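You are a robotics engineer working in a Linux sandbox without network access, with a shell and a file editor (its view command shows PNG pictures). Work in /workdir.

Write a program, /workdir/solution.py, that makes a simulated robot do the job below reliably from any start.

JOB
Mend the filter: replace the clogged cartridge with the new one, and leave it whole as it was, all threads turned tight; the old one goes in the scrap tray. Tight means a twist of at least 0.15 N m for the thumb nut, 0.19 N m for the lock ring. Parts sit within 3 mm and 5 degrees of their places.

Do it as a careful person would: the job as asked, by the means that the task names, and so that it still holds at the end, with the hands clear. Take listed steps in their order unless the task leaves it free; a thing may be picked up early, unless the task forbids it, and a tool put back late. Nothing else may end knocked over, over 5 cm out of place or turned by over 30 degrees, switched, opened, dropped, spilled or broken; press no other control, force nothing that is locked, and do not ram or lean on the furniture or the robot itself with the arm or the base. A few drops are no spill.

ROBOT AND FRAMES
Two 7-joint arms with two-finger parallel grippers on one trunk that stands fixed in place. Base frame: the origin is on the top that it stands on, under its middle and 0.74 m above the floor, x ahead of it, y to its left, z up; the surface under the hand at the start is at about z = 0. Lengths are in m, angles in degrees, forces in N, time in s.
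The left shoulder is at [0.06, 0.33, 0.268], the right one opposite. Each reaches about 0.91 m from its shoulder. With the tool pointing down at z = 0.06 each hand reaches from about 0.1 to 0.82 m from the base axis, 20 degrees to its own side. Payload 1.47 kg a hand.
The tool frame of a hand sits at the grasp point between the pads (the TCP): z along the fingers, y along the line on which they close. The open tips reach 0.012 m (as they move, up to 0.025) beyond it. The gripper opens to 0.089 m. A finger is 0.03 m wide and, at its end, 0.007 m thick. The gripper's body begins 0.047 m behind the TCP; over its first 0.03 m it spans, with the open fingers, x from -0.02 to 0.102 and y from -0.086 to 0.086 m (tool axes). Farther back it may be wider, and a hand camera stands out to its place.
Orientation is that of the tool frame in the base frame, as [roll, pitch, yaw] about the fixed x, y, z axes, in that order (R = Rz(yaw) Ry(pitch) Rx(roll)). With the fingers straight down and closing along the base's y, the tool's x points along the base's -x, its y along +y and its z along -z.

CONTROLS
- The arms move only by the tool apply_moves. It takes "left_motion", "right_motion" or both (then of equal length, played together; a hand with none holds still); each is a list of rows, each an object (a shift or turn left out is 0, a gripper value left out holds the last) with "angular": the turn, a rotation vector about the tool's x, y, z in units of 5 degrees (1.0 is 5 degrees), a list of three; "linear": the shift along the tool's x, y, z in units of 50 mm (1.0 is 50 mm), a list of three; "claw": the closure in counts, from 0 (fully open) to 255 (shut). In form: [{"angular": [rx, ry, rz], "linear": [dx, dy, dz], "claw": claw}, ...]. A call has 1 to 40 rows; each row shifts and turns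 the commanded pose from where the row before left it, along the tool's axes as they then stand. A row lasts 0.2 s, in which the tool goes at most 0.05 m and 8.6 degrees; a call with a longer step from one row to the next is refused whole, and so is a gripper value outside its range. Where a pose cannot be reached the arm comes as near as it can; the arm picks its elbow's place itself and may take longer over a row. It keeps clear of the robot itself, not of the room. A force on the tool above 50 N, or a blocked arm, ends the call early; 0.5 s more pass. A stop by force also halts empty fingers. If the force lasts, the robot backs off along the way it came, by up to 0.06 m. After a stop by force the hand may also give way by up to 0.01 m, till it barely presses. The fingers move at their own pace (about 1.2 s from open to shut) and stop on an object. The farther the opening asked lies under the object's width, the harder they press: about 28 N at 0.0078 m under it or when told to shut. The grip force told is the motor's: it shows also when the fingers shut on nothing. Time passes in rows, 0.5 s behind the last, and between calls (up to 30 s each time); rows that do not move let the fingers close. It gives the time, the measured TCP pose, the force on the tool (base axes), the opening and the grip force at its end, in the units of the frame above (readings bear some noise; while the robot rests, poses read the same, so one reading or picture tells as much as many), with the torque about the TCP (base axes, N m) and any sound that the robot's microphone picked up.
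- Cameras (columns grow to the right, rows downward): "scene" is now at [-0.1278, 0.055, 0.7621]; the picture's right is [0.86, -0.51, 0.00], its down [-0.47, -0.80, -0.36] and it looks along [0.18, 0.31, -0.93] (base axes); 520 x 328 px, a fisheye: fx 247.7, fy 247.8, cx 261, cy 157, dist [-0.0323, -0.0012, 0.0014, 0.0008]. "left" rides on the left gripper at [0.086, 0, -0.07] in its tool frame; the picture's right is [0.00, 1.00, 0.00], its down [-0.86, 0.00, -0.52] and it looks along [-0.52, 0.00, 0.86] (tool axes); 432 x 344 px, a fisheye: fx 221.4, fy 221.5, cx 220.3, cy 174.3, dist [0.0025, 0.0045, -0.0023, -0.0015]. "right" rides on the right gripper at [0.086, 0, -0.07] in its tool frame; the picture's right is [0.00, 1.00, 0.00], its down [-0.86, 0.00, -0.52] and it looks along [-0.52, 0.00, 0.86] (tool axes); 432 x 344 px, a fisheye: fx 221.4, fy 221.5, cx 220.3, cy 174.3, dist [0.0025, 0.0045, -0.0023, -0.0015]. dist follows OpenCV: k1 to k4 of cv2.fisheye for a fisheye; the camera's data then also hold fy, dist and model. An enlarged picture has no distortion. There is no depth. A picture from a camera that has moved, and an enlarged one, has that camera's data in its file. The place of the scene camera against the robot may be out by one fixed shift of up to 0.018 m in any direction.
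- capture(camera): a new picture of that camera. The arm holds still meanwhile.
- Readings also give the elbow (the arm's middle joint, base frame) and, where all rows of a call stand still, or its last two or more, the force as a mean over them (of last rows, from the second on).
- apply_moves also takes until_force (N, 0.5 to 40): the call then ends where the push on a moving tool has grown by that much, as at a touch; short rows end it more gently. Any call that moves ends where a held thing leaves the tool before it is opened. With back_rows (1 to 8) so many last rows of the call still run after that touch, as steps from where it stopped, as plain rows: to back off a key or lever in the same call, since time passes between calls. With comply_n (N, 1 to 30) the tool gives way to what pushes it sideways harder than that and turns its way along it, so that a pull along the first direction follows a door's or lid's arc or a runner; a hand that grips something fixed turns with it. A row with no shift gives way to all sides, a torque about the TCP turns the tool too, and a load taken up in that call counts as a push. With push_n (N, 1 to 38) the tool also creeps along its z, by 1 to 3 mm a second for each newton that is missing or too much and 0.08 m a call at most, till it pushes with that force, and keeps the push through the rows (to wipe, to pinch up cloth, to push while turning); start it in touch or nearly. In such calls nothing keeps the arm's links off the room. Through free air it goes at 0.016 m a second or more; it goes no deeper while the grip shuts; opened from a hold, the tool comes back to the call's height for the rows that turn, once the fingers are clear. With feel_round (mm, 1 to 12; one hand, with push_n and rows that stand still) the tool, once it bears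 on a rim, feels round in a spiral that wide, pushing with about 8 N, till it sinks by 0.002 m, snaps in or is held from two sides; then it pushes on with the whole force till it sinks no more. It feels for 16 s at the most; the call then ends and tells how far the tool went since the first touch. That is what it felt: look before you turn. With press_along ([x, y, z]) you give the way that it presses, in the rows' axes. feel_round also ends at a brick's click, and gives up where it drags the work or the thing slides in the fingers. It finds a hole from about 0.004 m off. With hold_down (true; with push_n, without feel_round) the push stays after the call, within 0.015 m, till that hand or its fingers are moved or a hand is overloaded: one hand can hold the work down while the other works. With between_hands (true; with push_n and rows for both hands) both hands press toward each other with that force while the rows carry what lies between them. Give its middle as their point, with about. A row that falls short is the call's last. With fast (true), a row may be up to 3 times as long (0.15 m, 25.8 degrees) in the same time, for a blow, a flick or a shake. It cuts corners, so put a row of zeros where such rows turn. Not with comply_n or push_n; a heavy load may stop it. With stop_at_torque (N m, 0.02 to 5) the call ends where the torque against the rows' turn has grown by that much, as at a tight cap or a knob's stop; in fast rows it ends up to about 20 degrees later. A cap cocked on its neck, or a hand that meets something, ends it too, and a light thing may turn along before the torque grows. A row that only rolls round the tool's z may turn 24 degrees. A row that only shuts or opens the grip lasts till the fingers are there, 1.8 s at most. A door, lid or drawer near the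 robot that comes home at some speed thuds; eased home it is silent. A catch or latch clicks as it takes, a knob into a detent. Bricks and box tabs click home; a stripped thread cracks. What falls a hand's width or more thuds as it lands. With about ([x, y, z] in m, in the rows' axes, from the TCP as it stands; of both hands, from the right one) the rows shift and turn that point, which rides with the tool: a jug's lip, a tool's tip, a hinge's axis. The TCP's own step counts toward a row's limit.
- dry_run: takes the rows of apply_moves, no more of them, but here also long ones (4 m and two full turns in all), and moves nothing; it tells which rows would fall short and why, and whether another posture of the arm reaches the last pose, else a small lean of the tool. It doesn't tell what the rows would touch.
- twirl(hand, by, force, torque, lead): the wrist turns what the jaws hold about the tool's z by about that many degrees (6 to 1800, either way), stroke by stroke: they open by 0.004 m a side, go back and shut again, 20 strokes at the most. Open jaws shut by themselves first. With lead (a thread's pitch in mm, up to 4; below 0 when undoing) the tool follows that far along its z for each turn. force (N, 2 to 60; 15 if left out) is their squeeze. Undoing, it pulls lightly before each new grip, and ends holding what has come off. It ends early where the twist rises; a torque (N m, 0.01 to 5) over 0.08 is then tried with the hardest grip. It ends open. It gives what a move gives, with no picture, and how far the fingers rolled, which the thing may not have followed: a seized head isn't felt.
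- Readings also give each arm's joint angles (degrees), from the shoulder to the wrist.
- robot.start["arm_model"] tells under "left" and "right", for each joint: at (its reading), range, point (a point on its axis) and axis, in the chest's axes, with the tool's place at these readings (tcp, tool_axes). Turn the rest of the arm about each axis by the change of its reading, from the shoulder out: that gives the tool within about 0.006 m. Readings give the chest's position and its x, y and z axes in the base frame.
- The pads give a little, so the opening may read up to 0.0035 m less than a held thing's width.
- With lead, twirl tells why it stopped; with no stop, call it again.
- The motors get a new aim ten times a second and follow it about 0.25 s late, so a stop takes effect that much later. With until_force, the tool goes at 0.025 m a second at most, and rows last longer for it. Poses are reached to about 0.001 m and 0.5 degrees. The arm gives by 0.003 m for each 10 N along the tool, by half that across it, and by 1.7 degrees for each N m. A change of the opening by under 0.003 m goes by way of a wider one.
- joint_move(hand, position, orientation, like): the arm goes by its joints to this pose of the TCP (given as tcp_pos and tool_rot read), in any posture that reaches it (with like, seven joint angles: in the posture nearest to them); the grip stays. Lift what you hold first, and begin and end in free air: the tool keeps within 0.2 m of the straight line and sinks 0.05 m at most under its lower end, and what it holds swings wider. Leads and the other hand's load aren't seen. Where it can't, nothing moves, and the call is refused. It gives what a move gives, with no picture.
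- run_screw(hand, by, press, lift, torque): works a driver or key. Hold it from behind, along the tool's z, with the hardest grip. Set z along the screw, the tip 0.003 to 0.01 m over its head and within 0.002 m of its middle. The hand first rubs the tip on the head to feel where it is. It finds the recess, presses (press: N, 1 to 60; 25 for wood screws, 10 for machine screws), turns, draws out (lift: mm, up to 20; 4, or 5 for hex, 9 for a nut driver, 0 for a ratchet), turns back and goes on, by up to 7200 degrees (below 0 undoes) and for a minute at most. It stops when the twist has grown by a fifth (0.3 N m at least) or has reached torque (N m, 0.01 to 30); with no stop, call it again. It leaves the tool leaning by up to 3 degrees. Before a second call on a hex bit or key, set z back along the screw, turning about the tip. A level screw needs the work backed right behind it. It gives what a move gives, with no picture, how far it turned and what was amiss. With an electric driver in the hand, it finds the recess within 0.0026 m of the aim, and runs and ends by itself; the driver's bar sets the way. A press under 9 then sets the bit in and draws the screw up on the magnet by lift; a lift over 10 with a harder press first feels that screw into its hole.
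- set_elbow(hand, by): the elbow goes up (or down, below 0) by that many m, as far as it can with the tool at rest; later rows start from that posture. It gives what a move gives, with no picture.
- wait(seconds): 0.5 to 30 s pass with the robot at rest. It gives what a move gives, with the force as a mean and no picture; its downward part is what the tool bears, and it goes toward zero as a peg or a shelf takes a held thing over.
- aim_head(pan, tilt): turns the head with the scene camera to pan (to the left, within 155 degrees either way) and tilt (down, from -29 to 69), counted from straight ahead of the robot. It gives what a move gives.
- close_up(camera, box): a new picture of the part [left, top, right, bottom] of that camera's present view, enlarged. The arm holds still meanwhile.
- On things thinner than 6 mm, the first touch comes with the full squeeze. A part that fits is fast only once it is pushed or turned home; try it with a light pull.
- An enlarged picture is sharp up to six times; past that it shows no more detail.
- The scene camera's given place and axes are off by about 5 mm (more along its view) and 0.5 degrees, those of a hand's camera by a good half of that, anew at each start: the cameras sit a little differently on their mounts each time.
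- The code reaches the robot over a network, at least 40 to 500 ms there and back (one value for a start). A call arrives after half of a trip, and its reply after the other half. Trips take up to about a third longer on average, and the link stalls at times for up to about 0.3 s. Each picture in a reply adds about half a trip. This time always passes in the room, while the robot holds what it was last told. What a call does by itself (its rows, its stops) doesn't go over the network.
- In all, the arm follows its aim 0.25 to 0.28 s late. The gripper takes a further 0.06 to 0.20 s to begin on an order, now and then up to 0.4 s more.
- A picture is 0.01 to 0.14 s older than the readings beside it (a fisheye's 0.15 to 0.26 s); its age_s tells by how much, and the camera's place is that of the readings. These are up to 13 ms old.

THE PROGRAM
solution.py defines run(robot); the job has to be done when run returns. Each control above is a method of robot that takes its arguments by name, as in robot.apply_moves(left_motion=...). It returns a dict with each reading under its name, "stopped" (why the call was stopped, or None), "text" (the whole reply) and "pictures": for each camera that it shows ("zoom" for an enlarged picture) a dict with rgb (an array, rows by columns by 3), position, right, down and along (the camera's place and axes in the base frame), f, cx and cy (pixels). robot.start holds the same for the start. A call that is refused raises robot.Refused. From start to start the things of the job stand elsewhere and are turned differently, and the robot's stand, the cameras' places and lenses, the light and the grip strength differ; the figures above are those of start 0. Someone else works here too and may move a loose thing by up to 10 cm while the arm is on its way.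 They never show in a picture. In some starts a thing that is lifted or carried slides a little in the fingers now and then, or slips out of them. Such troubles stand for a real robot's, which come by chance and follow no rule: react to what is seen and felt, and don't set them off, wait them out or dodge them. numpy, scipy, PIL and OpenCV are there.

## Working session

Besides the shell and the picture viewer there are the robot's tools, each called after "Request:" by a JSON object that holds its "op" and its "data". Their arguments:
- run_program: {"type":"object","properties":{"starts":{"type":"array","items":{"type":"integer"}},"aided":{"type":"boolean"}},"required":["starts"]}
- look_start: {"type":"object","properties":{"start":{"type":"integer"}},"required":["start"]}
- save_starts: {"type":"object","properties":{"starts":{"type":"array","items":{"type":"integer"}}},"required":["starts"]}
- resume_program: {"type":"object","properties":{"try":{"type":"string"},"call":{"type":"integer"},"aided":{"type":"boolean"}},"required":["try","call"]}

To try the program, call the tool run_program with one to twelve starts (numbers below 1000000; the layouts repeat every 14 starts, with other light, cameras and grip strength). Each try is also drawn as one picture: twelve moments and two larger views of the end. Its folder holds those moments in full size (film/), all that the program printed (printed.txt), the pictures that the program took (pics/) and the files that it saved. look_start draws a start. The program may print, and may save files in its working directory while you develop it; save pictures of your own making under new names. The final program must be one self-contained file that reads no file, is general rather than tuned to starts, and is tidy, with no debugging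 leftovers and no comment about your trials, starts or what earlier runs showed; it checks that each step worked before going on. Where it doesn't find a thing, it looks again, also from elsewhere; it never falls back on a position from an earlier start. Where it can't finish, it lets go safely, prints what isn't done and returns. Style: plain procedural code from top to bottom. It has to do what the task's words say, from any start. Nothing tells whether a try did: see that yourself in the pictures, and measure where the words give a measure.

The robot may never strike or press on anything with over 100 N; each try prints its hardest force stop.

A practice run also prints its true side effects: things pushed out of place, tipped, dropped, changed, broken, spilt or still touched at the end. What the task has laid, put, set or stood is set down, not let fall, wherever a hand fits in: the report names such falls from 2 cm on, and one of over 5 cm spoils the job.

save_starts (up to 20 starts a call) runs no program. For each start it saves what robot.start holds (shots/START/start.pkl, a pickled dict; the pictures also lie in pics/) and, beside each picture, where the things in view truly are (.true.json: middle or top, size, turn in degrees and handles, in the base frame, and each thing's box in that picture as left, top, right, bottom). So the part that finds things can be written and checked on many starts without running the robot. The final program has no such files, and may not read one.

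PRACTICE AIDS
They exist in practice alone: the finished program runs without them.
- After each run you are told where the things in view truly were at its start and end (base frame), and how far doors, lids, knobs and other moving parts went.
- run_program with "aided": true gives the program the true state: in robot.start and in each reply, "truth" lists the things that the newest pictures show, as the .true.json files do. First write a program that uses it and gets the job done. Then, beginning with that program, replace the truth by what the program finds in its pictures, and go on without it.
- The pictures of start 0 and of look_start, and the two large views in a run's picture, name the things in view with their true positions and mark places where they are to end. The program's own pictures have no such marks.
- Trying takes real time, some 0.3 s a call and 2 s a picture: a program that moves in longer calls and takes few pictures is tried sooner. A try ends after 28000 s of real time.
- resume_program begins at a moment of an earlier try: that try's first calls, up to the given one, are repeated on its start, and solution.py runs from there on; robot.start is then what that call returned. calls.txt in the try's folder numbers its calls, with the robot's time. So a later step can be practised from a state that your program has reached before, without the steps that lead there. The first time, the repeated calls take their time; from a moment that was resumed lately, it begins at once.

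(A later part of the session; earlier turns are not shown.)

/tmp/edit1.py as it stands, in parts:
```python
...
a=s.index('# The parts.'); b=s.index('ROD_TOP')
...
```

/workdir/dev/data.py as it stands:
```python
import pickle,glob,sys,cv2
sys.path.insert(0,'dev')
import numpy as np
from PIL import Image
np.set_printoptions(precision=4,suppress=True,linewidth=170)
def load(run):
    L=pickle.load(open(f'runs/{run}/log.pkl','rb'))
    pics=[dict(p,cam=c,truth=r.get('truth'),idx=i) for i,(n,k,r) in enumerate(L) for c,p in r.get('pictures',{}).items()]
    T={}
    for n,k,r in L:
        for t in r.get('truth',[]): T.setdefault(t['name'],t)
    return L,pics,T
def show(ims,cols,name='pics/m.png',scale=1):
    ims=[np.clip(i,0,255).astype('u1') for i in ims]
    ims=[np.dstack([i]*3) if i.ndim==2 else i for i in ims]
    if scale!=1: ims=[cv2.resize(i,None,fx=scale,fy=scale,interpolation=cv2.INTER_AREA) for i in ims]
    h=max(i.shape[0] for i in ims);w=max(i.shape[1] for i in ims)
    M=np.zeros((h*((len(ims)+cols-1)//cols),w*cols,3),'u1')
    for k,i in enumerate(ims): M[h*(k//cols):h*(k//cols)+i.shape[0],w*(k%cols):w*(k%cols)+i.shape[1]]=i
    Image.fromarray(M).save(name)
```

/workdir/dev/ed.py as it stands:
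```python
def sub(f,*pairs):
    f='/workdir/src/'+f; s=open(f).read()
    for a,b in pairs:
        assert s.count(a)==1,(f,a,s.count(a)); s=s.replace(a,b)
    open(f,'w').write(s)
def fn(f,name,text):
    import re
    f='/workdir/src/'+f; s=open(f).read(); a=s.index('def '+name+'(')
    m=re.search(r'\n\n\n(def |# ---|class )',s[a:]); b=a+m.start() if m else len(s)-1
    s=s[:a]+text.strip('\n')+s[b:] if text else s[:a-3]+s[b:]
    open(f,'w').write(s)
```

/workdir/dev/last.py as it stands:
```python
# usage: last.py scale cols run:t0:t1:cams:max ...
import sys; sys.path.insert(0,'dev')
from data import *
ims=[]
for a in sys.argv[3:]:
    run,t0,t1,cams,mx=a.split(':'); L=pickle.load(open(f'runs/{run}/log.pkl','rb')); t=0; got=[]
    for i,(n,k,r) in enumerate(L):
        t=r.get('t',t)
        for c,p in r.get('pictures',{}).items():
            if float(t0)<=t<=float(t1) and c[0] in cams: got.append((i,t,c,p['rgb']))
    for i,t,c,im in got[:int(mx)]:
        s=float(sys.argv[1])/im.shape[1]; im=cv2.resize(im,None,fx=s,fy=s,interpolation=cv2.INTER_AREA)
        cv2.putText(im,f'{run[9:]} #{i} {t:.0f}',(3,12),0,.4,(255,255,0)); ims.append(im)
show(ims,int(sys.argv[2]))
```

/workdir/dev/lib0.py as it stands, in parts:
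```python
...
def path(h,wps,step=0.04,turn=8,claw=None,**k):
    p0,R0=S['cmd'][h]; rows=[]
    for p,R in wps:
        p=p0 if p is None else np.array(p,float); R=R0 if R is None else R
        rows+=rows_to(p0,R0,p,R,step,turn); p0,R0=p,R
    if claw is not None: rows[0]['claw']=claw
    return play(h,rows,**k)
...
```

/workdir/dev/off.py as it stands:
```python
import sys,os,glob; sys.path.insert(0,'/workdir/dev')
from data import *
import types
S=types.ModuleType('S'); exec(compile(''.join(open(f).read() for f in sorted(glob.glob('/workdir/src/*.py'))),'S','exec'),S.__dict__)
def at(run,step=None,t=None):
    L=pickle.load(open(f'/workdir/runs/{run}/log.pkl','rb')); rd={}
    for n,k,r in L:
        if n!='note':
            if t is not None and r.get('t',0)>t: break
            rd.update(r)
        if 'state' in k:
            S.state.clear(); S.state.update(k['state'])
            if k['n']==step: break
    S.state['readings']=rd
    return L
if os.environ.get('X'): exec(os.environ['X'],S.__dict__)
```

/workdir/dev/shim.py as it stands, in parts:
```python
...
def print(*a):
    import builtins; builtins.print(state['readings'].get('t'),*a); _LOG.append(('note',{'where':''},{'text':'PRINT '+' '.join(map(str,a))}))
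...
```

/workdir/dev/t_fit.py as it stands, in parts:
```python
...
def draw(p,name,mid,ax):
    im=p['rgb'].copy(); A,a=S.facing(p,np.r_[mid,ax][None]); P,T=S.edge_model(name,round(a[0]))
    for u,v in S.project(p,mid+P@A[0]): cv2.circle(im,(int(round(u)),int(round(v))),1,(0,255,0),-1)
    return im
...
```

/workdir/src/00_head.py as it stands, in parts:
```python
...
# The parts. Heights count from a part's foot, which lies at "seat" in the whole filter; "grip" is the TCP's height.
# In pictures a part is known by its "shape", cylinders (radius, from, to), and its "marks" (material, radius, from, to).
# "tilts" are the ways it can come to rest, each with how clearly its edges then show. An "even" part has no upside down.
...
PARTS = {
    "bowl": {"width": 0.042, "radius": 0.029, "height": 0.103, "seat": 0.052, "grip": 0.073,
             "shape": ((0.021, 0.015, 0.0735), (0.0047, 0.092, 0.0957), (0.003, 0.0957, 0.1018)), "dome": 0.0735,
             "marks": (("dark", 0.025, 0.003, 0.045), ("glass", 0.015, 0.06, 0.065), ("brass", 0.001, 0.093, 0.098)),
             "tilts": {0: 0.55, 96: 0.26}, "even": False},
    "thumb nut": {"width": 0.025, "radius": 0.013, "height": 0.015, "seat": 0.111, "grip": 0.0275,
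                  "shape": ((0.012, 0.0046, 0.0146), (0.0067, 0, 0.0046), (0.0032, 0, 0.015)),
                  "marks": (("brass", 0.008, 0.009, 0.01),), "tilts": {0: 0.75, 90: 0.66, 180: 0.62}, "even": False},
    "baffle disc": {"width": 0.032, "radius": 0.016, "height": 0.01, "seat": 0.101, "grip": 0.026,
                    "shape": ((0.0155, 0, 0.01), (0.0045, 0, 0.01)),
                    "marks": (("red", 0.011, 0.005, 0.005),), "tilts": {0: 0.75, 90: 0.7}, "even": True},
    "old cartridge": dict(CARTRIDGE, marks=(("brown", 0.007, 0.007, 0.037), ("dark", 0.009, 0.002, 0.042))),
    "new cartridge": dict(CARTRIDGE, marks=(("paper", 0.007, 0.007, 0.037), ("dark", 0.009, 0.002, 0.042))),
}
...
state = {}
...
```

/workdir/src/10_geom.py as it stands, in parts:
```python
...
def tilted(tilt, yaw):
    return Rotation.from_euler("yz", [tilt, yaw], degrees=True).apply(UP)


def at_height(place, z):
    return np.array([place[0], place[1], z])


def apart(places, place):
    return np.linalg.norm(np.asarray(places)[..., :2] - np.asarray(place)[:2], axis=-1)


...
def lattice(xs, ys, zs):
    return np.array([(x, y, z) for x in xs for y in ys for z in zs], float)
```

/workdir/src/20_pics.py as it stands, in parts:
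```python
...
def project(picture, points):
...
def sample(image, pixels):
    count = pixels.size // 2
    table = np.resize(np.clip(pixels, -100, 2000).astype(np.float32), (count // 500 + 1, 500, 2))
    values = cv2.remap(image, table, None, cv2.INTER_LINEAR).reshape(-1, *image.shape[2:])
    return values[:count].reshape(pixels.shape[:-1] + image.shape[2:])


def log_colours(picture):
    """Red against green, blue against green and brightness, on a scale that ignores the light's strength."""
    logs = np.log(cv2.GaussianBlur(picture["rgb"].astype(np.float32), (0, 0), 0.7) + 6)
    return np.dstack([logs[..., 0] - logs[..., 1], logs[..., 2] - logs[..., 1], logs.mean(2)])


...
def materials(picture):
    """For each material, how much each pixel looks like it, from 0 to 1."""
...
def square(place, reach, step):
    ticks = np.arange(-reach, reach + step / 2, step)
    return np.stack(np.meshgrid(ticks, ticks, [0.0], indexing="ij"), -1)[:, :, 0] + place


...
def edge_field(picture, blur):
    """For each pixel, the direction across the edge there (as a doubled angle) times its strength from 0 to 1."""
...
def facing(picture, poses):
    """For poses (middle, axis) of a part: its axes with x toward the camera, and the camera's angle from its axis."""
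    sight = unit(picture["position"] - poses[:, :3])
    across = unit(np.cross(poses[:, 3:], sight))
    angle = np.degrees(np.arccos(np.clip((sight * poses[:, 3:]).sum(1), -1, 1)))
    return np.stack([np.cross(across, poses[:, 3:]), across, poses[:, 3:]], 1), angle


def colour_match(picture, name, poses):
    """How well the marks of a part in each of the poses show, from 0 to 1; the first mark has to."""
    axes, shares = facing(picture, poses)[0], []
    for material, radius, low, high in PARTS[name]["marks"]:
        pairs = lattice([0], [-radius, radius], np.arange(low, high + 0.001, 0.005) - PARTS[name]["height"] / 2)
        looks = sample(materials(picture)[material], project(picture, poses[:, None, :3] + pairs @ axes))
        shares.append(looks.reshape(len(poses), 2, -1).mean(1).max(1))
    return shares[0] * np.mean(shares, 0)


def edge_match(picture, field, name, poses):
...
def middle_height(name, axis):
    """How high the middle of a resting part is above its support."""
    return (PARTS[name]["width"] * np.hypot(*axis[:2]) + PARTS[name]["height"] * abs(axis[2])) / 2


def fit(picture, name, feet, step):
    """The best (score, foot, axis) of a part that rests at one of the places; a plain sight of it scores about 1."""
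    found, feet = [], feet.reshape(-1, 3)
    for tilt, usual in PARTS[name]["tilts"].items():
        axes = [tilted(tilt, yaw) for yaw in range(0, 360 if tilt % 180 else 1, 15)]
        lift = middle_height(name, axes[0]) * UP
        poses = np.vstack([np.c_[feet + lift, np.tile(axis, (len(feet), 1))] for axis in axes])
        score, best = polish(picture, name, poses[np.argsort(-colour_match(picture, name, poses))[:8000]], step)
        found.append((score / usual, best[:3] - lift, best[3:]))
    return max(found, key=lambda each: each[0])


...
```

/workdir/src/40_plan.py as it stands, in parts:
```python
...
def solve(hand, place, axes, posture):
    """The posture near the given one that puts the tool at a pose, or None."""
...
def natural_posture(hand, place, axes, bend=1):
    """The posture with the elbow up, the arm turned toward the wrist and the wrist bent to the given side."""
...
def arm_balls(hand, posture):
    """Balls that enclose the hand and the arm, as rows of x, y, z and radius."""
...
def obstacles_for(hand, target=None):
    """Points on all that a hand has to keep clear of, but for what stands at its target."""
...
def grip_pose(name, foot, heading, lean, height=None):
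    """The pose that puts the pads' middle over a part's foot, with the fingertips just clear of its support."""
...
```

```bash
cd /workdir && python dev/last.py 330 4 023_start28:764:764.3:l:1 023_start28:797:797.4:l:1 023_start35:325:325.4:l:1 023_start39:474:474.2:l:1 023_start39:1030:1037:z:1 023_start31:690:700:lz:3; python dev/trace.py 023_start28 733 816 J | cut -c1-190 | grep -v REFUSED; echo; python dev/trace.py 023_start31 690 702 J cartridge| cut -c1-190; python dev/trace.py 023_start35 315 340 J | cut -c1-190 | grep -v REFUSED
```

```text
448 734 on/travel/travel/check/set_opening p375.2,397.0,240.5 y74 F0,-1,-0 Tz0.00 w42.6 J-14,-30,2,143,1,67,62
     PRINT Trying again: the thumb nut slipped out of the fingers.
449 735 avel/travel/move_to_height/move_to p375.7,399.0,301.6 y74 F0,0,0 Tz0.00 w42.6 J-15,-31,2,133,1,77,61
450 737 ach/search/view_from/travel/travel p375.2,396.8,300.5 y12 F0,-0,-1 Tz0.00 w42.6 J-12,-31,-0,134,-0,77,0
451 738 roach/search/view_from/set_opening p375.3,396.9,300.6 y12 F-1,-1,0 Tz-0.01 w88.7 J-12,-31,-0,134,-0,77,0
     measure thumb nut guess [0.344 0.392 0.   ] -> [ 0.344   0.3914 -0.    ] axis 1.17 [ 0.  0. -1.] [0.2768 0.2599 0.    ] shift [-0.0012 -0.0011 -0.0028]
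     measure thumb nut guess [ 0.267  0.29  -0.   ] -> [ 0.2715  0.2912 -0.    ] axis 0.47 [-0.19  0.98  0.  ] [0.2768 0.2599 0.    ] shift [-0.0012 -0.0011 -0.0028]
455 745 fetch/take/approach/travel/travel p344.4,390.6,301.3 y117 F-0,1,-0 Tz-0.02 w88.7 J-14,-37,1,138,1,80,104
456 748 ake/approach/travel/travel/move_to p340.9,393.0,76.0 y117 F0,-0,-0 Tz0.01 w88.7 J-15,-19,3,165,1,34,103
457 749 fetch/take/approach/set_opening p340.5,393.1,76.0 y117 F-0,-1,0 Tz-0.01 w44.7 J-15,-19,2,164,2,34,103
     measure thumb nut guess [ 0.344   0.3914 -0.    ] -> [ 0.3438  0.392  -0.    ] axis 1.13 [ 0.  0. -1.] [0.2768 0.2599 0.    ] shift [-0.0012 -0.0011 -0.0028]
461 754 fetch/take/move_to p345.3,392.0,25.6 y117 F0,-0,0 Tz-0.02 w44.7 J-15,-6,3,165,1,21,104
462 755 fetch/take/set_opening p345.3,391.7,25.6 y117 F0,-0,0 Tz0.01 w24.6 J-15,-6,3,165,1,21,104
463 757 /lift_clear/move_to_height/move_to p344.0,391.9,55.6 y117 F-0,0,-0 Tz0.02 w24.6 J-15,-14,3,165,2,29,103
464 760 avel/travel/move_to_height/move_to p343.7,391.6,251.4 y117 F0,0,-0 Tz0.03 w24.6 J-14,-37,1,145,1,72,104
465 762 et_on_bench/set_down/travel/travel p311.8,78.8,250.5 y72 F-1,-1,0 Tz0.03 w24.6 J42,-23,2,136,1,67,116
466 764 nch/set_down/travel/travel/move_to p308.9,78.3,91.2 y72 F-1,0,0 Tz0.00 w24.6 J41,-8,4,151,2,37,116
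     clear bench 1.00 [-0.    0.   -0.12]
468 767 side/set_on_bench/set_down/move_to p312.0,80.0,46.2 y72 F-0,0,-0 Tz-0.01 w24.6 J40,0,5,152,1,28,116
469 770 side/set_on_bench/set_down/move_to p311.7,80.1,25.2 y72 F-0,-0,-1 Tz0.02 w24.6 J40,4,5,153,-1,24,118 STOP row 12: touch
470 771 _bench/set_down/let_go/set_opening p311.7,80.1,25.2 y72 F0,-1,-0 Tz0.04 w42.7 J40,4,5,153,-1,24,118
471 773 t_on_bench/set_down/let_go/move_to p312.5,79.9,75.4 y72 F-1,0,-0 Tz-0.01 w42.7 J40,-5,5,152,1,33,116
     measure thumb nut guess [0.3119 0.0811 0.    ] -> [ 0.3114  0.0809 -0.    ] axis 1.08 [ 0.  0. -1.] [0.2768 0.2599 0.    ] shift [-0.0012 -0.0011 -0.0028]
475 776 avel/travel/move_to_height/move_to p312.0,80.9,129.7 y72 F0,0,-0 Tz-0.02 w42.7 J40,-14,5,149,2,45,115
476 780 _aside/take/approach/travel/travel p310.8,73.7,129.9 y-93 F1,-0,-0 Tz-0.03 w42.7 J55,9,3,124,-20,77,-25
477 781 ake/approach/travel/travel/move_to p313.8,75.4,72.9 y-93 F-1,0,-1 Tz0.02 w42.7 J57,16,-0,126,-21,69,-23
478 782 et_aside/take/approach/set_opening p314.0,75.3,73.0 y-93 F0,-0,0 Tz0.01 w44.8 J57,16,-0,126,-21,69,-23
     measure thumb nut guess [ 0.3114  0.0809 -0.    ] -> [ 0.3114  0.0799 -0.    ] axis 1.09 [ 0.  0. -1.] [0.2768 0.2599 0.    ] shift [-0.0012 -0.0011 -0.0028]
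482 787 fetch/set_aside/take/move_to p310.0,73.0,29.8 y-93 F1,0,-0 Tz-0.01 w44.8 J57,22,-0,126,-22,64,-21
483 789 fetch/set_aside/take/set_opening p310.2,73.3,30.1 y-93 F-0,0,0 Tz0.01 w24.6 J57,21,-0,126,-22,64,-21
484 791 /lift_clear/move_to_height/move_to p308.6,72.8,59.1 y-93 F1,0,-1 Tz-0.01 w24.6 J57,17,0,126,-21,68,-22
485 793 avel/travel/move_to_height/move_to p310.8,71.5,130.4 y-93 F-0,0,0 Tz-0.03 w24.6 J57,10,1,123,-20,78,-26
486 796 et_on_bench/set_down/travel/travel p319.0,99.5,130.5 y-108 F1,-0,-1 Tz0.03 w24.6 J16,-12,2,154,59,56,-132
487 797 nch/set_down/travel/travel/move_to p317.2,100.1,89.3 y-108 F-1,-0,-1 Tz-0.01 w24.6 J17,-5,2,155,65,52,-141
     clear bench 0.33 [ 0.11 -0.44 -0.58]
     PRINT Trying again: the place for the thumb nut is not as it was.
489 801 avel/travel/move_to_height/move_to p318.3,102.4,247.4 y-108 F0,-1,-0 Tz0.03 w24.6 J14,-27,1,148,48,71,-115
490 802 avel/travel/move_to_height/move_to p318.5,101.4,268.5 y-108 F-1,0,-1 Tz0.00 w24.6 J14,-29,0,146,48,74,-112
491 803 avel/travel/move_to_height/move_to p316.5,101.1,289.7 y-108 F0,2,0 Tz0.02 w24.6 J14,-30,0,144,47,76,-110
492 804 avel/travel/move_to_height/move_to p318.6,99.9,311.3 y-108 F-0,-0,-1 Tz0.01 w24.6 J14,-31,-0,141,46,78,-107
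493 805 avel/travel/move_to_height/move_to p317.7,100.2,331.6 y-108 F1,0,0 Tz-0.01 w24.6 J12,-32,1,138,46,82,-106
494 806 avel/travel/move_to_height/move_to p316.7,101.1,349.5 y-108 F0,-1,-1 Tz-0.02 w24.6 J12,-32,0,136,45,84,-104
     PRINT Trying again: the arm finds no way to its goal.
495 808 avel/travel/move_to_height/move_to p317.1,101.5,369.3 y-108 F0,0,-1 Tz0.02 w24.6 J12,-32,-0,133,45,86,-102
496 812 et_on_bench/set_down/travel/travel p392.8,453.6,370.2 y42 F1,0,-0 Tz-0.01 w24.6 J4,-55,-8,152,-43,53,56
497 815 nch/set_down/travel/travel/move_to p393.0,456.6,88.8 y42 F1,-0,-1 Tz0.03 w24.6 J-13,-14,-6,164,-126,22,144
     clear bench 0.24 [ 0.12 -0.46 -0.86]
     PRINT Trying again: the place for the thumb nut is not as it was.

374 691 ake/approach/travel/travel/move_to p384.9,484.2,91.1 y90 F-1,-0,0 Tz-0.01 w88.8 J-38,9,-3,132,29,66,31 [cartri [0.388, 0.48, 0.013] y-180.0 t90]
375 693 fetch/take/approach/set_opening p384.4,484.1,91.1 y90 F0,0,-0 Tz0.01 w46.5 J-38,9,-3,132,29,66,31
     measure new cartridge guess [ 0.3859  0.4789 -0.    ] -> [ 0.3878  0.4778 -0.    ] axis 1.15 [ 0.01 -1.    0.  ] [0.2768 0.2591 0.    ] shift [ 0.0003 -0.0006 -0.0025]
379 699 fetch/take/move_to p389.2,485.1,37.5 y90 F-1,1,2 Tz0.03 w46.5 J-37,17,-2,132,32,59,27 STOP row 13: touch
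     PRINT Trying again: stopped while reaching for the new cartridge: stopped in row 13 (left hand): the force on the tool changed by as much as was asked; the commanded pose now lies on th
380 701 avel/travel/move_to_height/move_to p389.7,484.0,129.9 y90 F-0,-1,-1 Tz0.02 w46.5 J-37,5,-4,130,28,72,34
381 702 fetch/take/approach/travel/travel p387.9,485.1,129.7 y90 F1,-0,-0 Tz0.02 w46.5 J-37,5,-4,130,28,72,34
181 316 set_aside/take/set_opening p256.6,15.3,35.3 y-74 F-1,0,-0 Tz-0.02 w41.2 J60,26,3,116,-9,72,-6
182 318 /lift_clear/move_to_height/move_to p255.9,15.3,66.5 y-74 F0,0,-0 Tz-0.03 w41.2 J59,23,3,116,-8,76,-7
183 320 avel/travel/move_to_height/move_to p257.3,13.2,204.3 y-74 F0,1,0 Tz0.01 w41.2 J58,12,5,107,-7,96,-9
184 324 et_on_bench/set_down/travel/travel p309.2,31.9,204.6 y-179 F1,-1,-0 Tz-0.01 w41.2 J35,14,-1,107,24,97,-150
185 325 nch/set_down/travel/travel/move_to p307.2,30.2,145.0 y-179 F-0,0,-1 Tz0.00 w41.2 J35,19,0,111,24,89,-153
     clear bench 0.01 [ 0.03 -0.27 -0.39]
     PRINT Trying again: the place for the bowl is not as it was.
187 328 et_on_bench/set_down/travel/travel p168.0,95.9,144.9 y-179 F1,-0,-2 Tz0.00 w41.2 J37,-7,3,144,28,81,-153
     clear bench 0.04 [ 0.04 -0.32 -0.42]
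     PRINT Trying again: the place for the bowl is not as it was.
189 330 avel/travel/move_to_height/move_to p170.7,95.7,225.5 y-179 F1,-1,-0 Tz0.00 w41.2 J36,-15,2,137,27,95,-148
190 331 avel/travel/move_to_height/move_to p169.0,93.3,245.7 y-179 F0,-1,-1 Tz-0.02 w41.2 J36,-16,2,135,27,98,-146
191 332 avel/travel/move_to_height/move_to p169.4,94.9,264.4 y-179 F-1,0,-1 Tz-0.01 w41.2 J36,-17,2,133,27,101,-145
192 333 avel/travel/move_to_height/move_to p169.4,96.1,282.7 y-179 F0,0,-1 Tz-0.01 w41.2 J36,-18,2,131,27,104,-144
193 334 avel/travel/move_to_height/move_to p170.5,94.8,305.8 y-179 F1,0,-0 Tz-0.05 w41.2 J36,-18,1,128,28,107,-142
194 335 avel/travel/move_to_height/move_to p171.9,95.1,326.6 y-179 F-0,-0,-2 Tz-0.03 w41.2 J36,-19,1,125,28,110,-141
     PRINT Trying again: the arm finds no way to its goal.
195 337 et_on_bench/set_down/travel/travel p220.8,22.7,326.0 y166 F0,-1,-0 Tz0.01 w41.2 J40,4,5,101,23,114,-147
196 339 nch/set_down/travel/travel/move_to p219.9,23.3,142.8 y166 F-0,1,-1 Tz0.01 w41.2 J46,13,1,119,22,88,-156
     clear bench 0.00 [ 0.04 -0.3  -0.49]
     PRINT Trying again: the place for the bowl is not as it was.
```

View /workdir/pics/m.png

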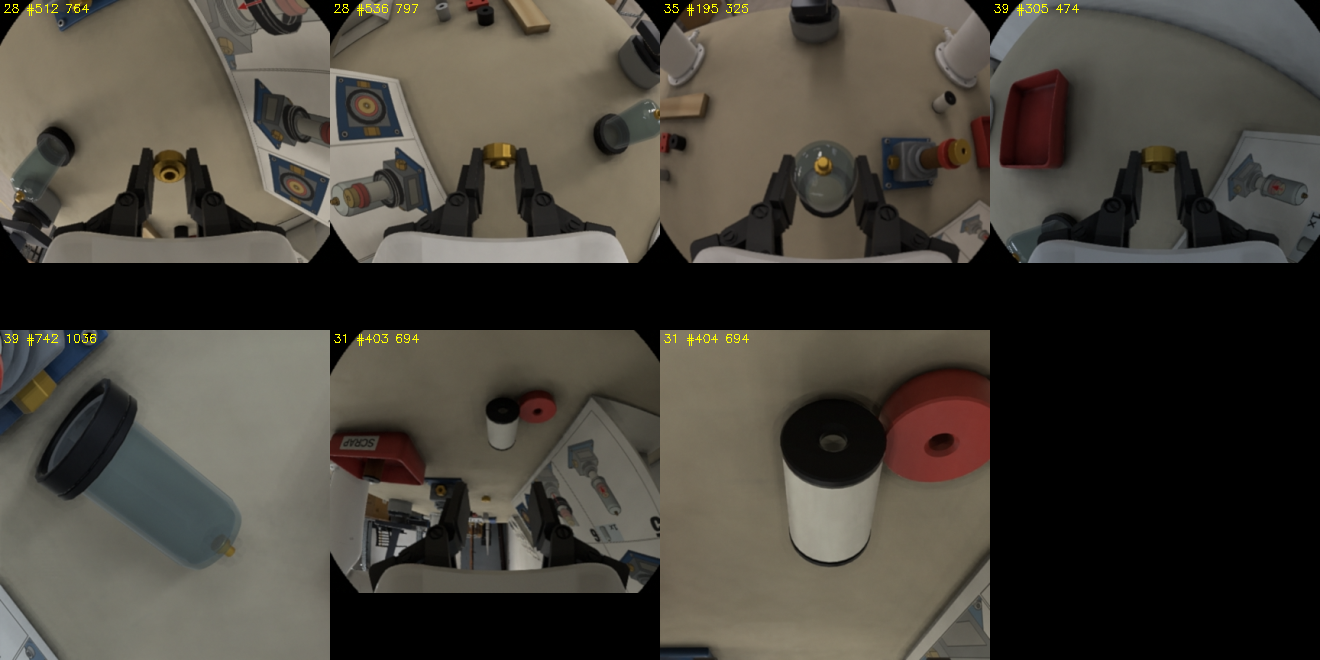

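```bash
cd /workdir && python dev/trace.py 023_start39 1008 1040 J | cut -c1-170; cat > /tmp/t.py <<'EOF'
import sys; sys.path.insert(0,'/workdir/dev')
from off import *
at('023_start39',t=1037); st=S.state
n='bowl'; st['places'][n]=np.array([.242,.078,0]); st['axes'][n]=S.tilted(96,56); st['held']=None
ob=S.obstacles_for('left',st['places'][n])
for h in (56,-124):
  for l in S.LEANS:
    p,ax=S.grip_pose(n,st['places'][n],h,l); a=S.natural_posture('left',p+.1*S.UP,ax)
    if a is None: print(h,l,None); continue
    q=S.solve('left',p,ax,a); B=S.arm_balls('left',q); d,i=ob.query(B[:,:3]); k=np.argmin(d-B[:,3])
    print(h,l,a.round(),k,(d-B[:,3])[k].round(3),ob.data[i[k]].round(3))
print({k:v.round(3) for k,v in st['places'].items()})
EOF
python /tmp/t.py
```

```text
633 1008 avel/travel/move_to_height/move_to p188.0,20.4,260.2 y-95 F-0,-1,1 Tz0.00 w32.6 J55,-28,11,138,5,70,-32
634 1010 on/travel/travel/check/set_opening p188.0,20.5,260.2 y-95 F0,-1,0 Tz-0.02 w60.0 J55,-28,11,138,5,70,-32
     PRINT Trying again: the bowl slipped out of the fingers.
635 1011 avel/travel/move_to_height/move_to p188.4,19.8,298.5 y-95 F-1,1,-0 Tz-0.01 w60.0 J54,-28,11,132,5,77,-32
636 1012 ach/search/view_from/travel/travel p188.1,20.0,300.3 y-68 F-1,0,1 Tz0.01 w60.0 J65,-28,2,132,1,77,-1
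637 1013 roach/search/view_from/set_opening p188.1,20.0,300.2 y-68 F-0,-1,0 Tz0.00 w88.8 J65,-28,2,132,1,77,-1
     measure bowl guess [0.239 0.072 0.   ] -> [0.2338 0.072  0.    ] axis 0.59 [ 0.5   0.86 -0.1 ] [ 0.1672 -0.0121  0.    ] shift [-0.0024 -0.0005  0.0021]
     measure bowl guess [-0.015 -0.01   0.   ] -> [-0.0152  0.0023  0.    ] axis 0.73 [ 0.99  0.01 -0.1 ] [ 0.1672 -0.0121  0.    ] shift [-0.0024 -0.0005  0.0021]
     measure bowl guess [0.001 0.011 0.   ] -> [0.001  0.0175 0.    ] axis 0.77 [-0.01  0.99 -0.1 ] [ 0.1672 -0.0121  0.    ] shift [-0.0024 -0.0005  0.0021]
642 1022 ach/search/view_from/travel/travel p188.3,20.3,299.9 y43 F0,-0,0 Tz-0.01 w88.8 J63,-28,4,132,2,77,109
643 1023 roach/search/view_from/set_opening p188.3,20.4,299.9 y43 F0,0,0 Tz0.03 w88.8 J63,-28,4,132,2,77,108
     measure bowl guess [ 0.233 -0.093  0.   ] -> [ 0.2333 -0.0935  0.    ] axis 0.70 [ 0.69  0.71 -0.1 ] [ 0.1672 -0.0121  0.    ] shift [-0.0024 -0.0005  0.0021]
     measure bowl guess [0.242 0.077 0.   ] -> [0.236  0.0728 0.    ] axis 0.68 [ 0.51  0.85 -0.1 ] [ 0.1672 -0.0121  0.    ] shift [-0.0024 -0.0005  0.0021]
     measure bowl guess [0.188 0.009 0.   ] -> [0.1918 0.0093 0.    ] axis 0.80 [-0.85  0.51 -0.1 ] [ 0.1672 -0.0121  0.    ] shift [-0.0024 -0.0005  0.0021]
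648 1035 ach/search/view_from/travel/travel p188.1,20.1,300.4 y-178 F-0,-0,0 Tz0.01 w88.8 J67,-28,0,132,0,77,-110
649 1036 roach/search/view_from/set_opening p188.1,20.1,300.5 y-178 F0,-0,1 Tz-0.02 w88.8 J67,-28,0,132,0,77,-110
     measure bowl guess [0.238 0.074 0.   ] -> [0.2303 0.0623 0.    ] axis 0.60 [ 0.51  0.86 -0.1 ] [ 0.1672 -0.0121  0.    ] shift [-0.0024 -0.0005  0.0021]
     measure bowl guess [ 0.242 -0.085  0.   ] -> [ 0.2488 -0.0972  0.    ] axis 0.80 [-0.71 -0.69 -0.1 ] [ 0.1672 -0.0121  0.    ] shift [-0.0024 -0.0005  0.0021]
     measure bowl guess [ 0.221 -0.097  0.   ] -> [ 0.236 -0.089  0.   ] axis 0.71 [-0.26  0.96 -0.1 ] [ 0.1672 -0.0121  0.    ] shift [-0.0024 -0.0005  0.0021]
     PRINT Trying again: the hand has no room for the bowl.
     PRINT Trying again: the hand has no room for the bowl.
     PRINT Trying again: the hand has no room for the bowl.
     PRINT Trying again: the hand has no room for the bowl.
     PRINT Trying again: the hand has no room for the bowl.
     PRINT Giving up: the hand has no room for the bowl. Not done: put the bowl back, tighten the lock ring, clear the hands.
56 0 [ 54. -24.   0. 156.  -0.  48. 110.] 10 0.042 [ 0.174 -0.001  0.132]
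56 -15 [ 43. -26.   2. 159.  22.  46.  86.] 8 0.045 [0.282 0.184 0.035]
56 -25 [ 36. -25.   3. 160.  36.  49.  70.] 8 0.028 [0.282 0.184 0.035]
56 -35 [ 29. -22.   3. 159.  46.  55.  56.] 8 0.015 [0.284 0.195 0.035]
56 15 [ 64. -18.  -1. 150. -16.  56. 129.] 10 0.014 [ 0.181 -0.004  0.111]
56 30 [ 72.  -9.  -1. 143. -26.  67. 142.] 11 -0.015 [ 0.178 -0.006  0.132]
56 45 [ 78.   2.  -0. 136. -31.  79. 150.] 11 -0.047 [ 0.18  -0.012  0.132]
-124 0 [ 54. -24.   0. 156.   0.  48. -70.] 8 -0.007 [ 0.178 -0.006  0.122]
-124 -15 [ 64. -18.  -1. 150. -16.  56. -51.] 8 -0.017 [ 0.178 -0.019  0.092]
-124 -25 [ 70. -12.  -1. 146. -23.  63. -42.] 8 -0.018 [ 0.174 -0.023  0.072]
-124 -35 [ 74.  -5.  -1. 141. -28.  71. -35.] 11 -0.027 [ 0.178 -0.006  0.132]
-124 15 [ 43. -26.   2. 159.  22.  46. -94.] 8 0.022 [ 0.178 -0.006  0.132]
-124 30 [  32.  -24.    3.  159.   41.   52. -117.] 10 0.052 [0.282 0.184 0.035]
-124 45 [  22.  -17.    3.  158.   53.   62. -135.] 10 0.026 [0.282 0.184 0.035]
{'bowl': array([0.242, 0.078, 0.   ]), 'thumb nut': array([ 0.167, -0.012,  0.117]), 'baffle disc': array([ 0.167, -0.012,  0.101]), 'old cartridge': array([0.246, 0.256, 0.004]), 'new cartridge': array([ 0.167, -0.012,  0.057])}
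```

```bash
cd /workdir && cat > /tmp/t.py <<'EOF'
import sys; sys.path.insert(0,'/workdir/dev')
from off import *
ims=[]
for r in (28,39,34,36):
    at(f'023_start{r}',step=1); st=S.state
    im=np.dstack([st['free']*200]*3).astype(np.uint8)
    for p in st['room']:
        i,j=int((p[0]+.3)/.004),int((p[1]+.8)/.004)
        if 0<=i<300 and 0<=j<400 and p[2]<.12: im[i,j]=(255,0,0) if p[2]!=.035 else (0,120,255)
    ims.append(cv2.resize(im[40:240,100:380][::-1,::-1],None,fx=1.8,fy=1.8,interpolation=0))
show(ims,2)
EOF
python /tmp/t.py
```

```text
(no output)
```

View /workdir/pics/m.png

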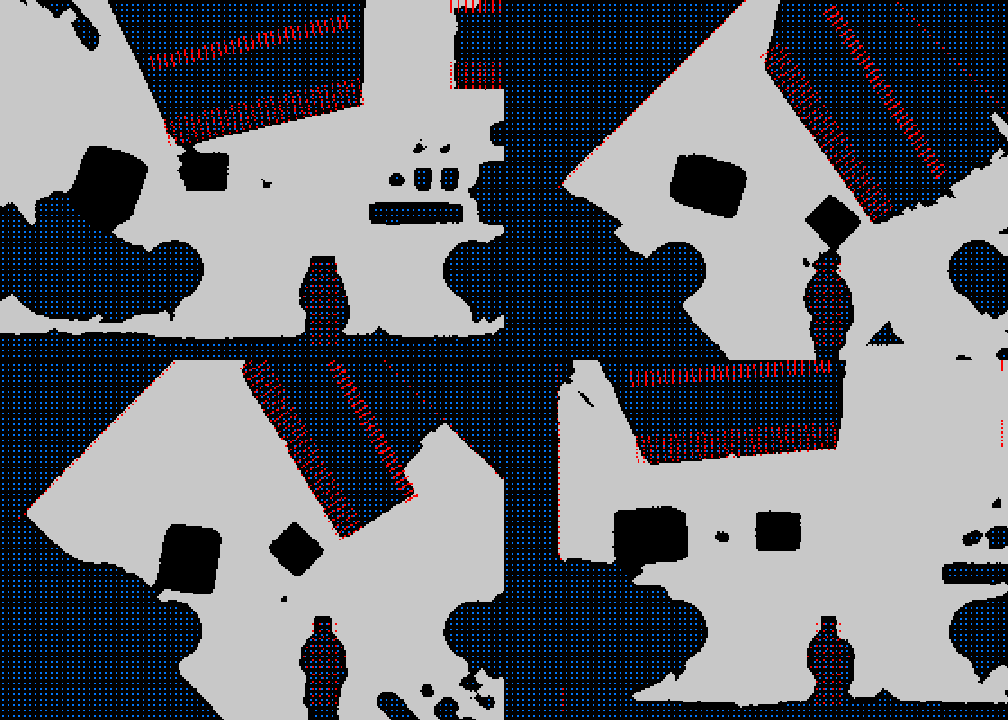

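```bash
cd /workdir && cat > dev/t_bowl.py <<'EOF'
from t_fit import *
ims=[]
for d in D:
    t=d['truth']
    if d['name']!='bowl' or not t or d['kind'] not in('near','far'): continue
    S.state['bench colour']=d['bench']; p=dict(d['pic']); T=dict(S.PARTS['bowl']['tilts']); R=[]
    for k in T:
        S.PARTS['bowl']['tilts']={k:T[k]}; R.append(S.fit(p,'bowl',S.square(S.at_height(t['centre'],0),.012,.001),.001))
    S.PARTS['bowl']['tilts']=T
    f=R[t['tilt']>45]
    print(d['run'],d['kind'],t['tilt'],[round(r[0],2) for r in R],f"e{S.apart(f[1],t['centre'])*1000:.1f}",t['centre'][2],end=' | ')
    if t['tilt']>45: ims.append(draw(p,'bowl',f[1]+S.middle_height('bowl',f[2])*S.UP,f[2]))
show([cv2.resize(i,(330,330),interpolation=cv2.INTER_AREA) for i in ims],4)
EOF
python dev/t_bowl.py
```

```text
14 far 0 [np.float64(0.95), np.float64(0.61)] e0.5 0.052 | 14 far 0 [np.float64(0.99), np.float64(0.62)] e1.0 0.052 | 14 far 0 [np.float64(0.99), np.float64(0.62)] e1.3 0.052 | 14 near 0 [np.float64(1.08), np.float64(0.72)] e0.6 0.052 | 15 far 0 [np.float64(1.02), np.float64(0.68)] e0.8 0.052 | 15 far 0 [np.float64(0.97), np.float64(0.62)] e1.0 0.052 | 15 far 0 [np.float64(1.04), np.float64(0.62)] e0.4 0.052 | 15 near 0 [np.float64(1.0), np.float64(0.7)] e0.6 0.052 | 16 far 98 [np.float64(0.13), np.float64(0.94)] e1.5 0.025 | 16 far 98 [np.float64(0.13), np.float64(0.9)] e1.1 0.025 | 16 far 98 [np.float64(0.11), np.float64(0.88)] e0.5 0.025 | 16 near 98 [np.float64(0.1), np.float64(0.97)] e1.8 0.025 | 17 far 0 [np.float64(1.01), np.float64(0.63)] e0.8 0.052 | 17 far 0 [np.float64(0.98), np.float64(0.8)] e0.3 0.052 | 17 far 0 [np.float64(1.01), np.float64(0.64)] e0.9 0.052 | 17 near 0 [np.float64(0.99), np.float64(0.67)] e1.3 0.052 | 19 far 97 [np.float64(0.17), np.float64(0.55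)] e2.3 0.027 | 19 far 97 [np.float64(0.09), np.float64(0.6)] e2.8 0.027 | 19 far 97 [np.float64(0.12), np.float64(0.65)] e1.3 0.027 | 19 near 97 [np.float64(0.09), np.float64(0.63)] e0.9 0.027 | 20 far 95 [np.float64(0.06), np.float64(0.57)] e9.0 0.023 | 20 far 95 [np.float64(0.04), np.float64(0.56)] e5.9 0.023 | 20 far 95 [np.float64(0.03), np.float64(0.51)] e11.3 0.023 | 20 near 95 [np.float64(0.07), np.float64(0.64)] e10.8 0.023 | 22 far 0 [np.float64(1.05), np.float64(0.94)] e0.4 0.052 | 22 far 0 [np.float64(0.89), np.float64(0.62)] e1.3 0.052 | 22 far 0 [np.float64(1.02), np.float64(0.64)] e1.2 0.052 | 22 near 0 [np.float64(1.05), np.float64(0.78)] e0.8 0.052 | 23 far 0 [np.float64(1.03), np.float64(0.62)] e1.0 0.052 | 23 far 0 [np.float64(0.99), np.float64(0.61)] e1.6 0.052 | 23 far 0 [np.float64(0.92), np.float64(0.63)] e0.4 0.052 | 23 near 0 [np.float64(0.97), np.float64(0.72)] e0.6 0.052 | 24 far 0 [np.float64(0.97), np.float64(0.68)] e0.3 0.052 | 24 far 0 [np.float64(0.95), np.float64(0.66)] e0.8 0.052 | 24 far 0 [np.float64(1.05), np.float64(0.63)] e0.8 0.052 | 24 near 0 [np.float64(1.02), np.float64(0.76)] e0.8 0.052 | 27 far 96 [np.float64(0.07), np.float64(1.08)] e2.1 0.024 | 27 far 96 [np.float64(0.08), np.float64(1.15)] e1.5 0.024 | 27 far 96 [np.float64(0.06), np.float64(1.07)] e1.8 0.024 | 
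```

View /workdir/pics/m.png

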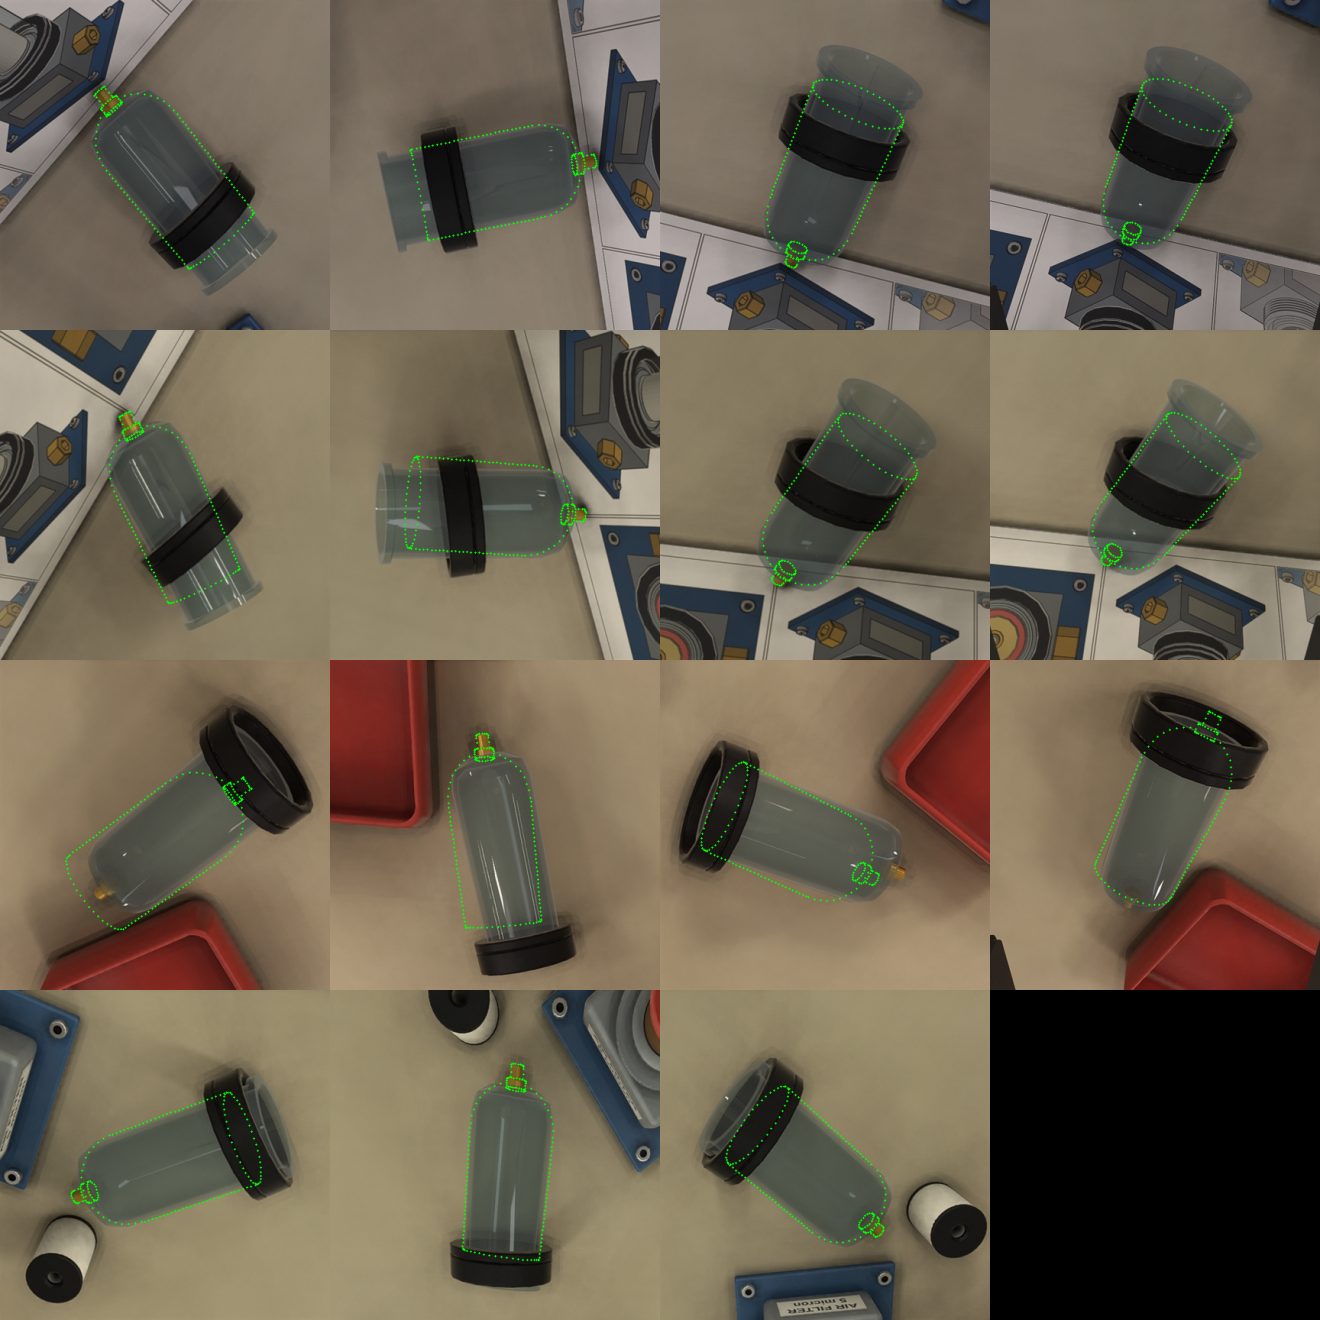

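```bash
cd /workdir && cat > /tmp/e.py <<'EOF'
import sys; sys.path.insert(0,'/workdir/dev')
from ed import *
sub('00_head.py',
('''"marks": (("dark", 0.025, 0.003, 0.045), ("glass", 0.015, 0.06, 0.065), ("brass", 0.001, 0.093, 0.098)),
             "tilts": {0: 0.55, 96: 0.26}''','''"marks": (("dark", 0.025, 0.002, 0.045, 1), ("glass", 0.015, 0.06, 0.065, 0.6), ("brass", 0.001, 0.093, 0.098, 0.85)),
             "tilts": {0: 0.55, 96: 0.19}'''),
('("brass", 0.008, 0.009, 0.01)','("brass", 0.008, 0.009, 0.01, 1)'),('("red", 0.011, 0.005, 0.005)','("red", 0.011, 0.005, 0.005, 1)'),
('("brown", 0.007, 0.007, 0.037), ("dark", 0.009, 0.002, 0.042)','("brown", 0.007, 0.007, 0.037, 1), ("dark", 0.009, 0.002, 0.042, 0.5)'),
('("paper", 0.007, 0.007, 0.037), ("dark", 0.009, 0.002, 0.042)','("paper", 0.007, 0.007, 0.037, 1), ("dark", 0.009, 0.002, 0.042, 0.5)'),
('(material, radius, from, to).','(material, radius, from, to, weight).'))
fn('20_pics.py','colour_match','''
def colour_match(picture, name, poses):
    """How well the marks of a part in each of the poses show, from 0 to 1."""
    axes, match = facing(picture, poses)[0], 1.0
    for material, radius, low, high, weight in PARTS[name]["marks"]:
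        pairs = lattice([0], [-radius, radius], np.arange(low, high + 0.001, 0.005) - PARTS[name]["height"] / 2)
        looks = sample(materials(picture)[material], project(picture, poses[:, None, :3] + pairs @ axes))
        match *= 1 - weight + weight * looks.reshape(len(poses), 2, -1).mean(1).max(1)
    return match
''')
sub('20_pics.py',('''        found.append((score / usual, best[:3] - lift, best[3:]))
    return max(found, key=lambda each: each[0])''','''        found.append((score / usual ** 0.5, score / usual, best[:3] - lift, best[3:]))
    return max(found, key=lambda each: each[0])[1:]'''))
EOF
python /tmp/e.py; cat > dev/t_bowl.py <<'EOF'
from t_fit import *
from collections import defaultdict
ims=[]; O=defaultdict(list)
for d in D:
    t=d['truth']; n=d['name']
    if n not in sys.argv[1:] and len(sys.argv)>1 or not t or d['kind'] not in('near','far'): continue
    S.state['bench colour']=d['bench']; p=dict(d['pic']); T=dict(S.PARTS[n]['tilts']); R=[]
    for k in T:
        S.PARTS[n]['tilts']={k:T[k]}; R.append(S.fit(p,n,S.square(S.at_height(t['centre'],0),.012,.001),.001))
    S.PARTS[n]['tilts']=T
    k=int(np.argmin([abs(tl-t["tilt"]%(180 if S.PARTS[n]["even"] else 999)) for tl in T])); f=R[k]
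    q=[r[0]*u**.5 for r,u in zip(R,T.values())]; ratio=max(x for i,x in enumerate(q) if i!=k)/q[k]
    O[n,list(T)[k]].append((f[0],ratio,S.apart(f[1],t['centre'])*1000))
    if t['tilt']>45 and n=='bowl' and d['run']=='20': ims.append(draw(p,'bowl',f[1]+S.middle_height('bowl',f[2])*S.UP,f[2]))
for k,v in O.items():
    v=np.array(v); print(k,len(v),'score',np.sort(v[:,0])[:4].round(2),np.median(v[:,0]).round(2),'ratio',np.sort(v[:,1])[-4:].round(2),'err',np.sort(v[:,2])[-4:].round(1))
show([cv2.resize(i,(250,250),interpolation=cv2.INTER_AREA) for i in ims],4)
EOF
python dev/t_bowl.py
```

```text
('bowl', 0) 24 score [0.89 0.92 0.95 0.95] 1.0 ratio [0.64 0.68 0.68 0.69] err [1.3 1.3 1.3 1.6]
('thumb nut', 0) 20 score [0.99 1.   1.01 1.01] 1.02 ratio [0.63 0.63 0.63 0.63] err [1.3 1.5 1.8 1.9]
('baffle disc', 0) 40 score [0.94 0.94 0.94 0.95] 1.0 ratio [0.53 0.54 0.55 0.63] err [1.9 2.1 2.1 2.4]
('old cartridge', 0) 20 score [0.22 0.24 0.31 0.41] 1.01 ratio [0.6  0.6  0.73 0.98] err [ 8.2  8.5  9.  10. ]
('thumb nut', 180) 11 score [1.11 1.12 1.13 1.14] 1.16 ratio [0.96 0.96 0.96 0.97] err [1.6 1.8 1.9 2.4]
('new cartridge', 90) 24 score [0.49 0.57 0.76 0.79] 0.89 ratio [0.48 0.48 0.51 0.7 ] err [2.3 2.4 2.7 3.5]
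('bowl', 96) 15 score [0.47 0.51 0.62 0.63] 0.88 ratio [0.19 0.2  0.22 0.28] err [ 5.8  5.9  6.  10.8]
('thumb nut', 90) 8 score [0.84 0.87 0.9  0.91] 0.91 ratio [0.5  0.52 0.55 0.57] err [1.6 1.8 1.8 2.1]
('old cartridge', 90) 19 score [0.35 0.75 0.82 0.94] 1.03 ratio [0.45 0.46 0.47 0.93] err [2.1 2.2 2.4 3.4]
('new cartridge', 0) 6 score [0.25 0.48 1.02 1.03] 1.03 ratio [0.45 0.46 0.6  1.4 ] err [1.5 1.5 2.9 7.5]
```

View /workdir/pics/m.png

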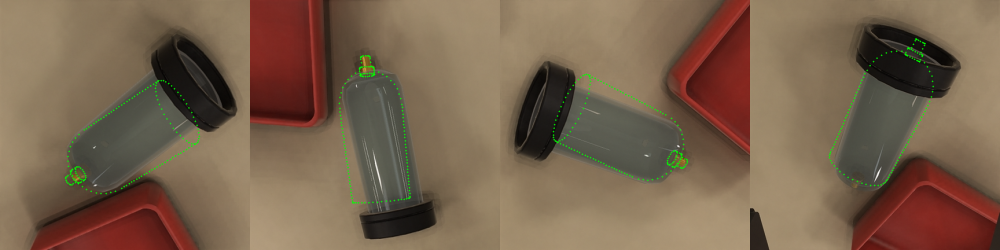

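```bash
cd /workdir && cat > /tmp/t.py <<'EOF'
import sys; sys.path.insert(0,'/workdir/dev')
from t_fit import *
ims=[]
for d in D:
    t=d['truth']; n=d['name']
    if n!='bowl' or not t or d['kind']!='near' or d['run'] not in('20','19'): continue
    S.state['bench colour']=d['bench']; p=dict(d['pic']); m=S.materials(p); lc=S.log_colours(p)-d['bench']['left']
    e=S.edge_field(p,1.2)
    ims+=[p['rgb'],(np.dstack([m['brass'],m['dark'],m['glass']])*255).astype(np.uint8),np.clip(np.dstack([lc[...,0]*400+128,lc[...,0]*0+128,lc[...,1]*400+128]),0,255).astype(np.uint8),np.dstack([np.linalg.norm(e,axis=2)*255]*3).astype(np.uint8)]
    print(d['bench'],p['rgb'].shape)
show([cv2.resize(i,(300,300),interpolation=cv2.INTER_AREA) for i in ims],4)
EOF
python /tmp/t.py
```

```text
{'right': array([ 0.0866, -0.1913,  4.5637], dtype=float32), 'left': array([ 0.0947, -0.2153,  4.5232], dtype=float32), 'scene': array([ 0.0833, -0.1891,  4.5001], dtype=float32)} (432, 432, 3)
{'left': array([ 0.1454, -0.2298,  4.6328], dtype=float32), 'right': array([ 0.1145, -0.1999,  4.7137], dtype=float32), 'scene': array([ 0.101 , -0.2069,  4.5981], dtype=float32)} (432, 432, 3)
```

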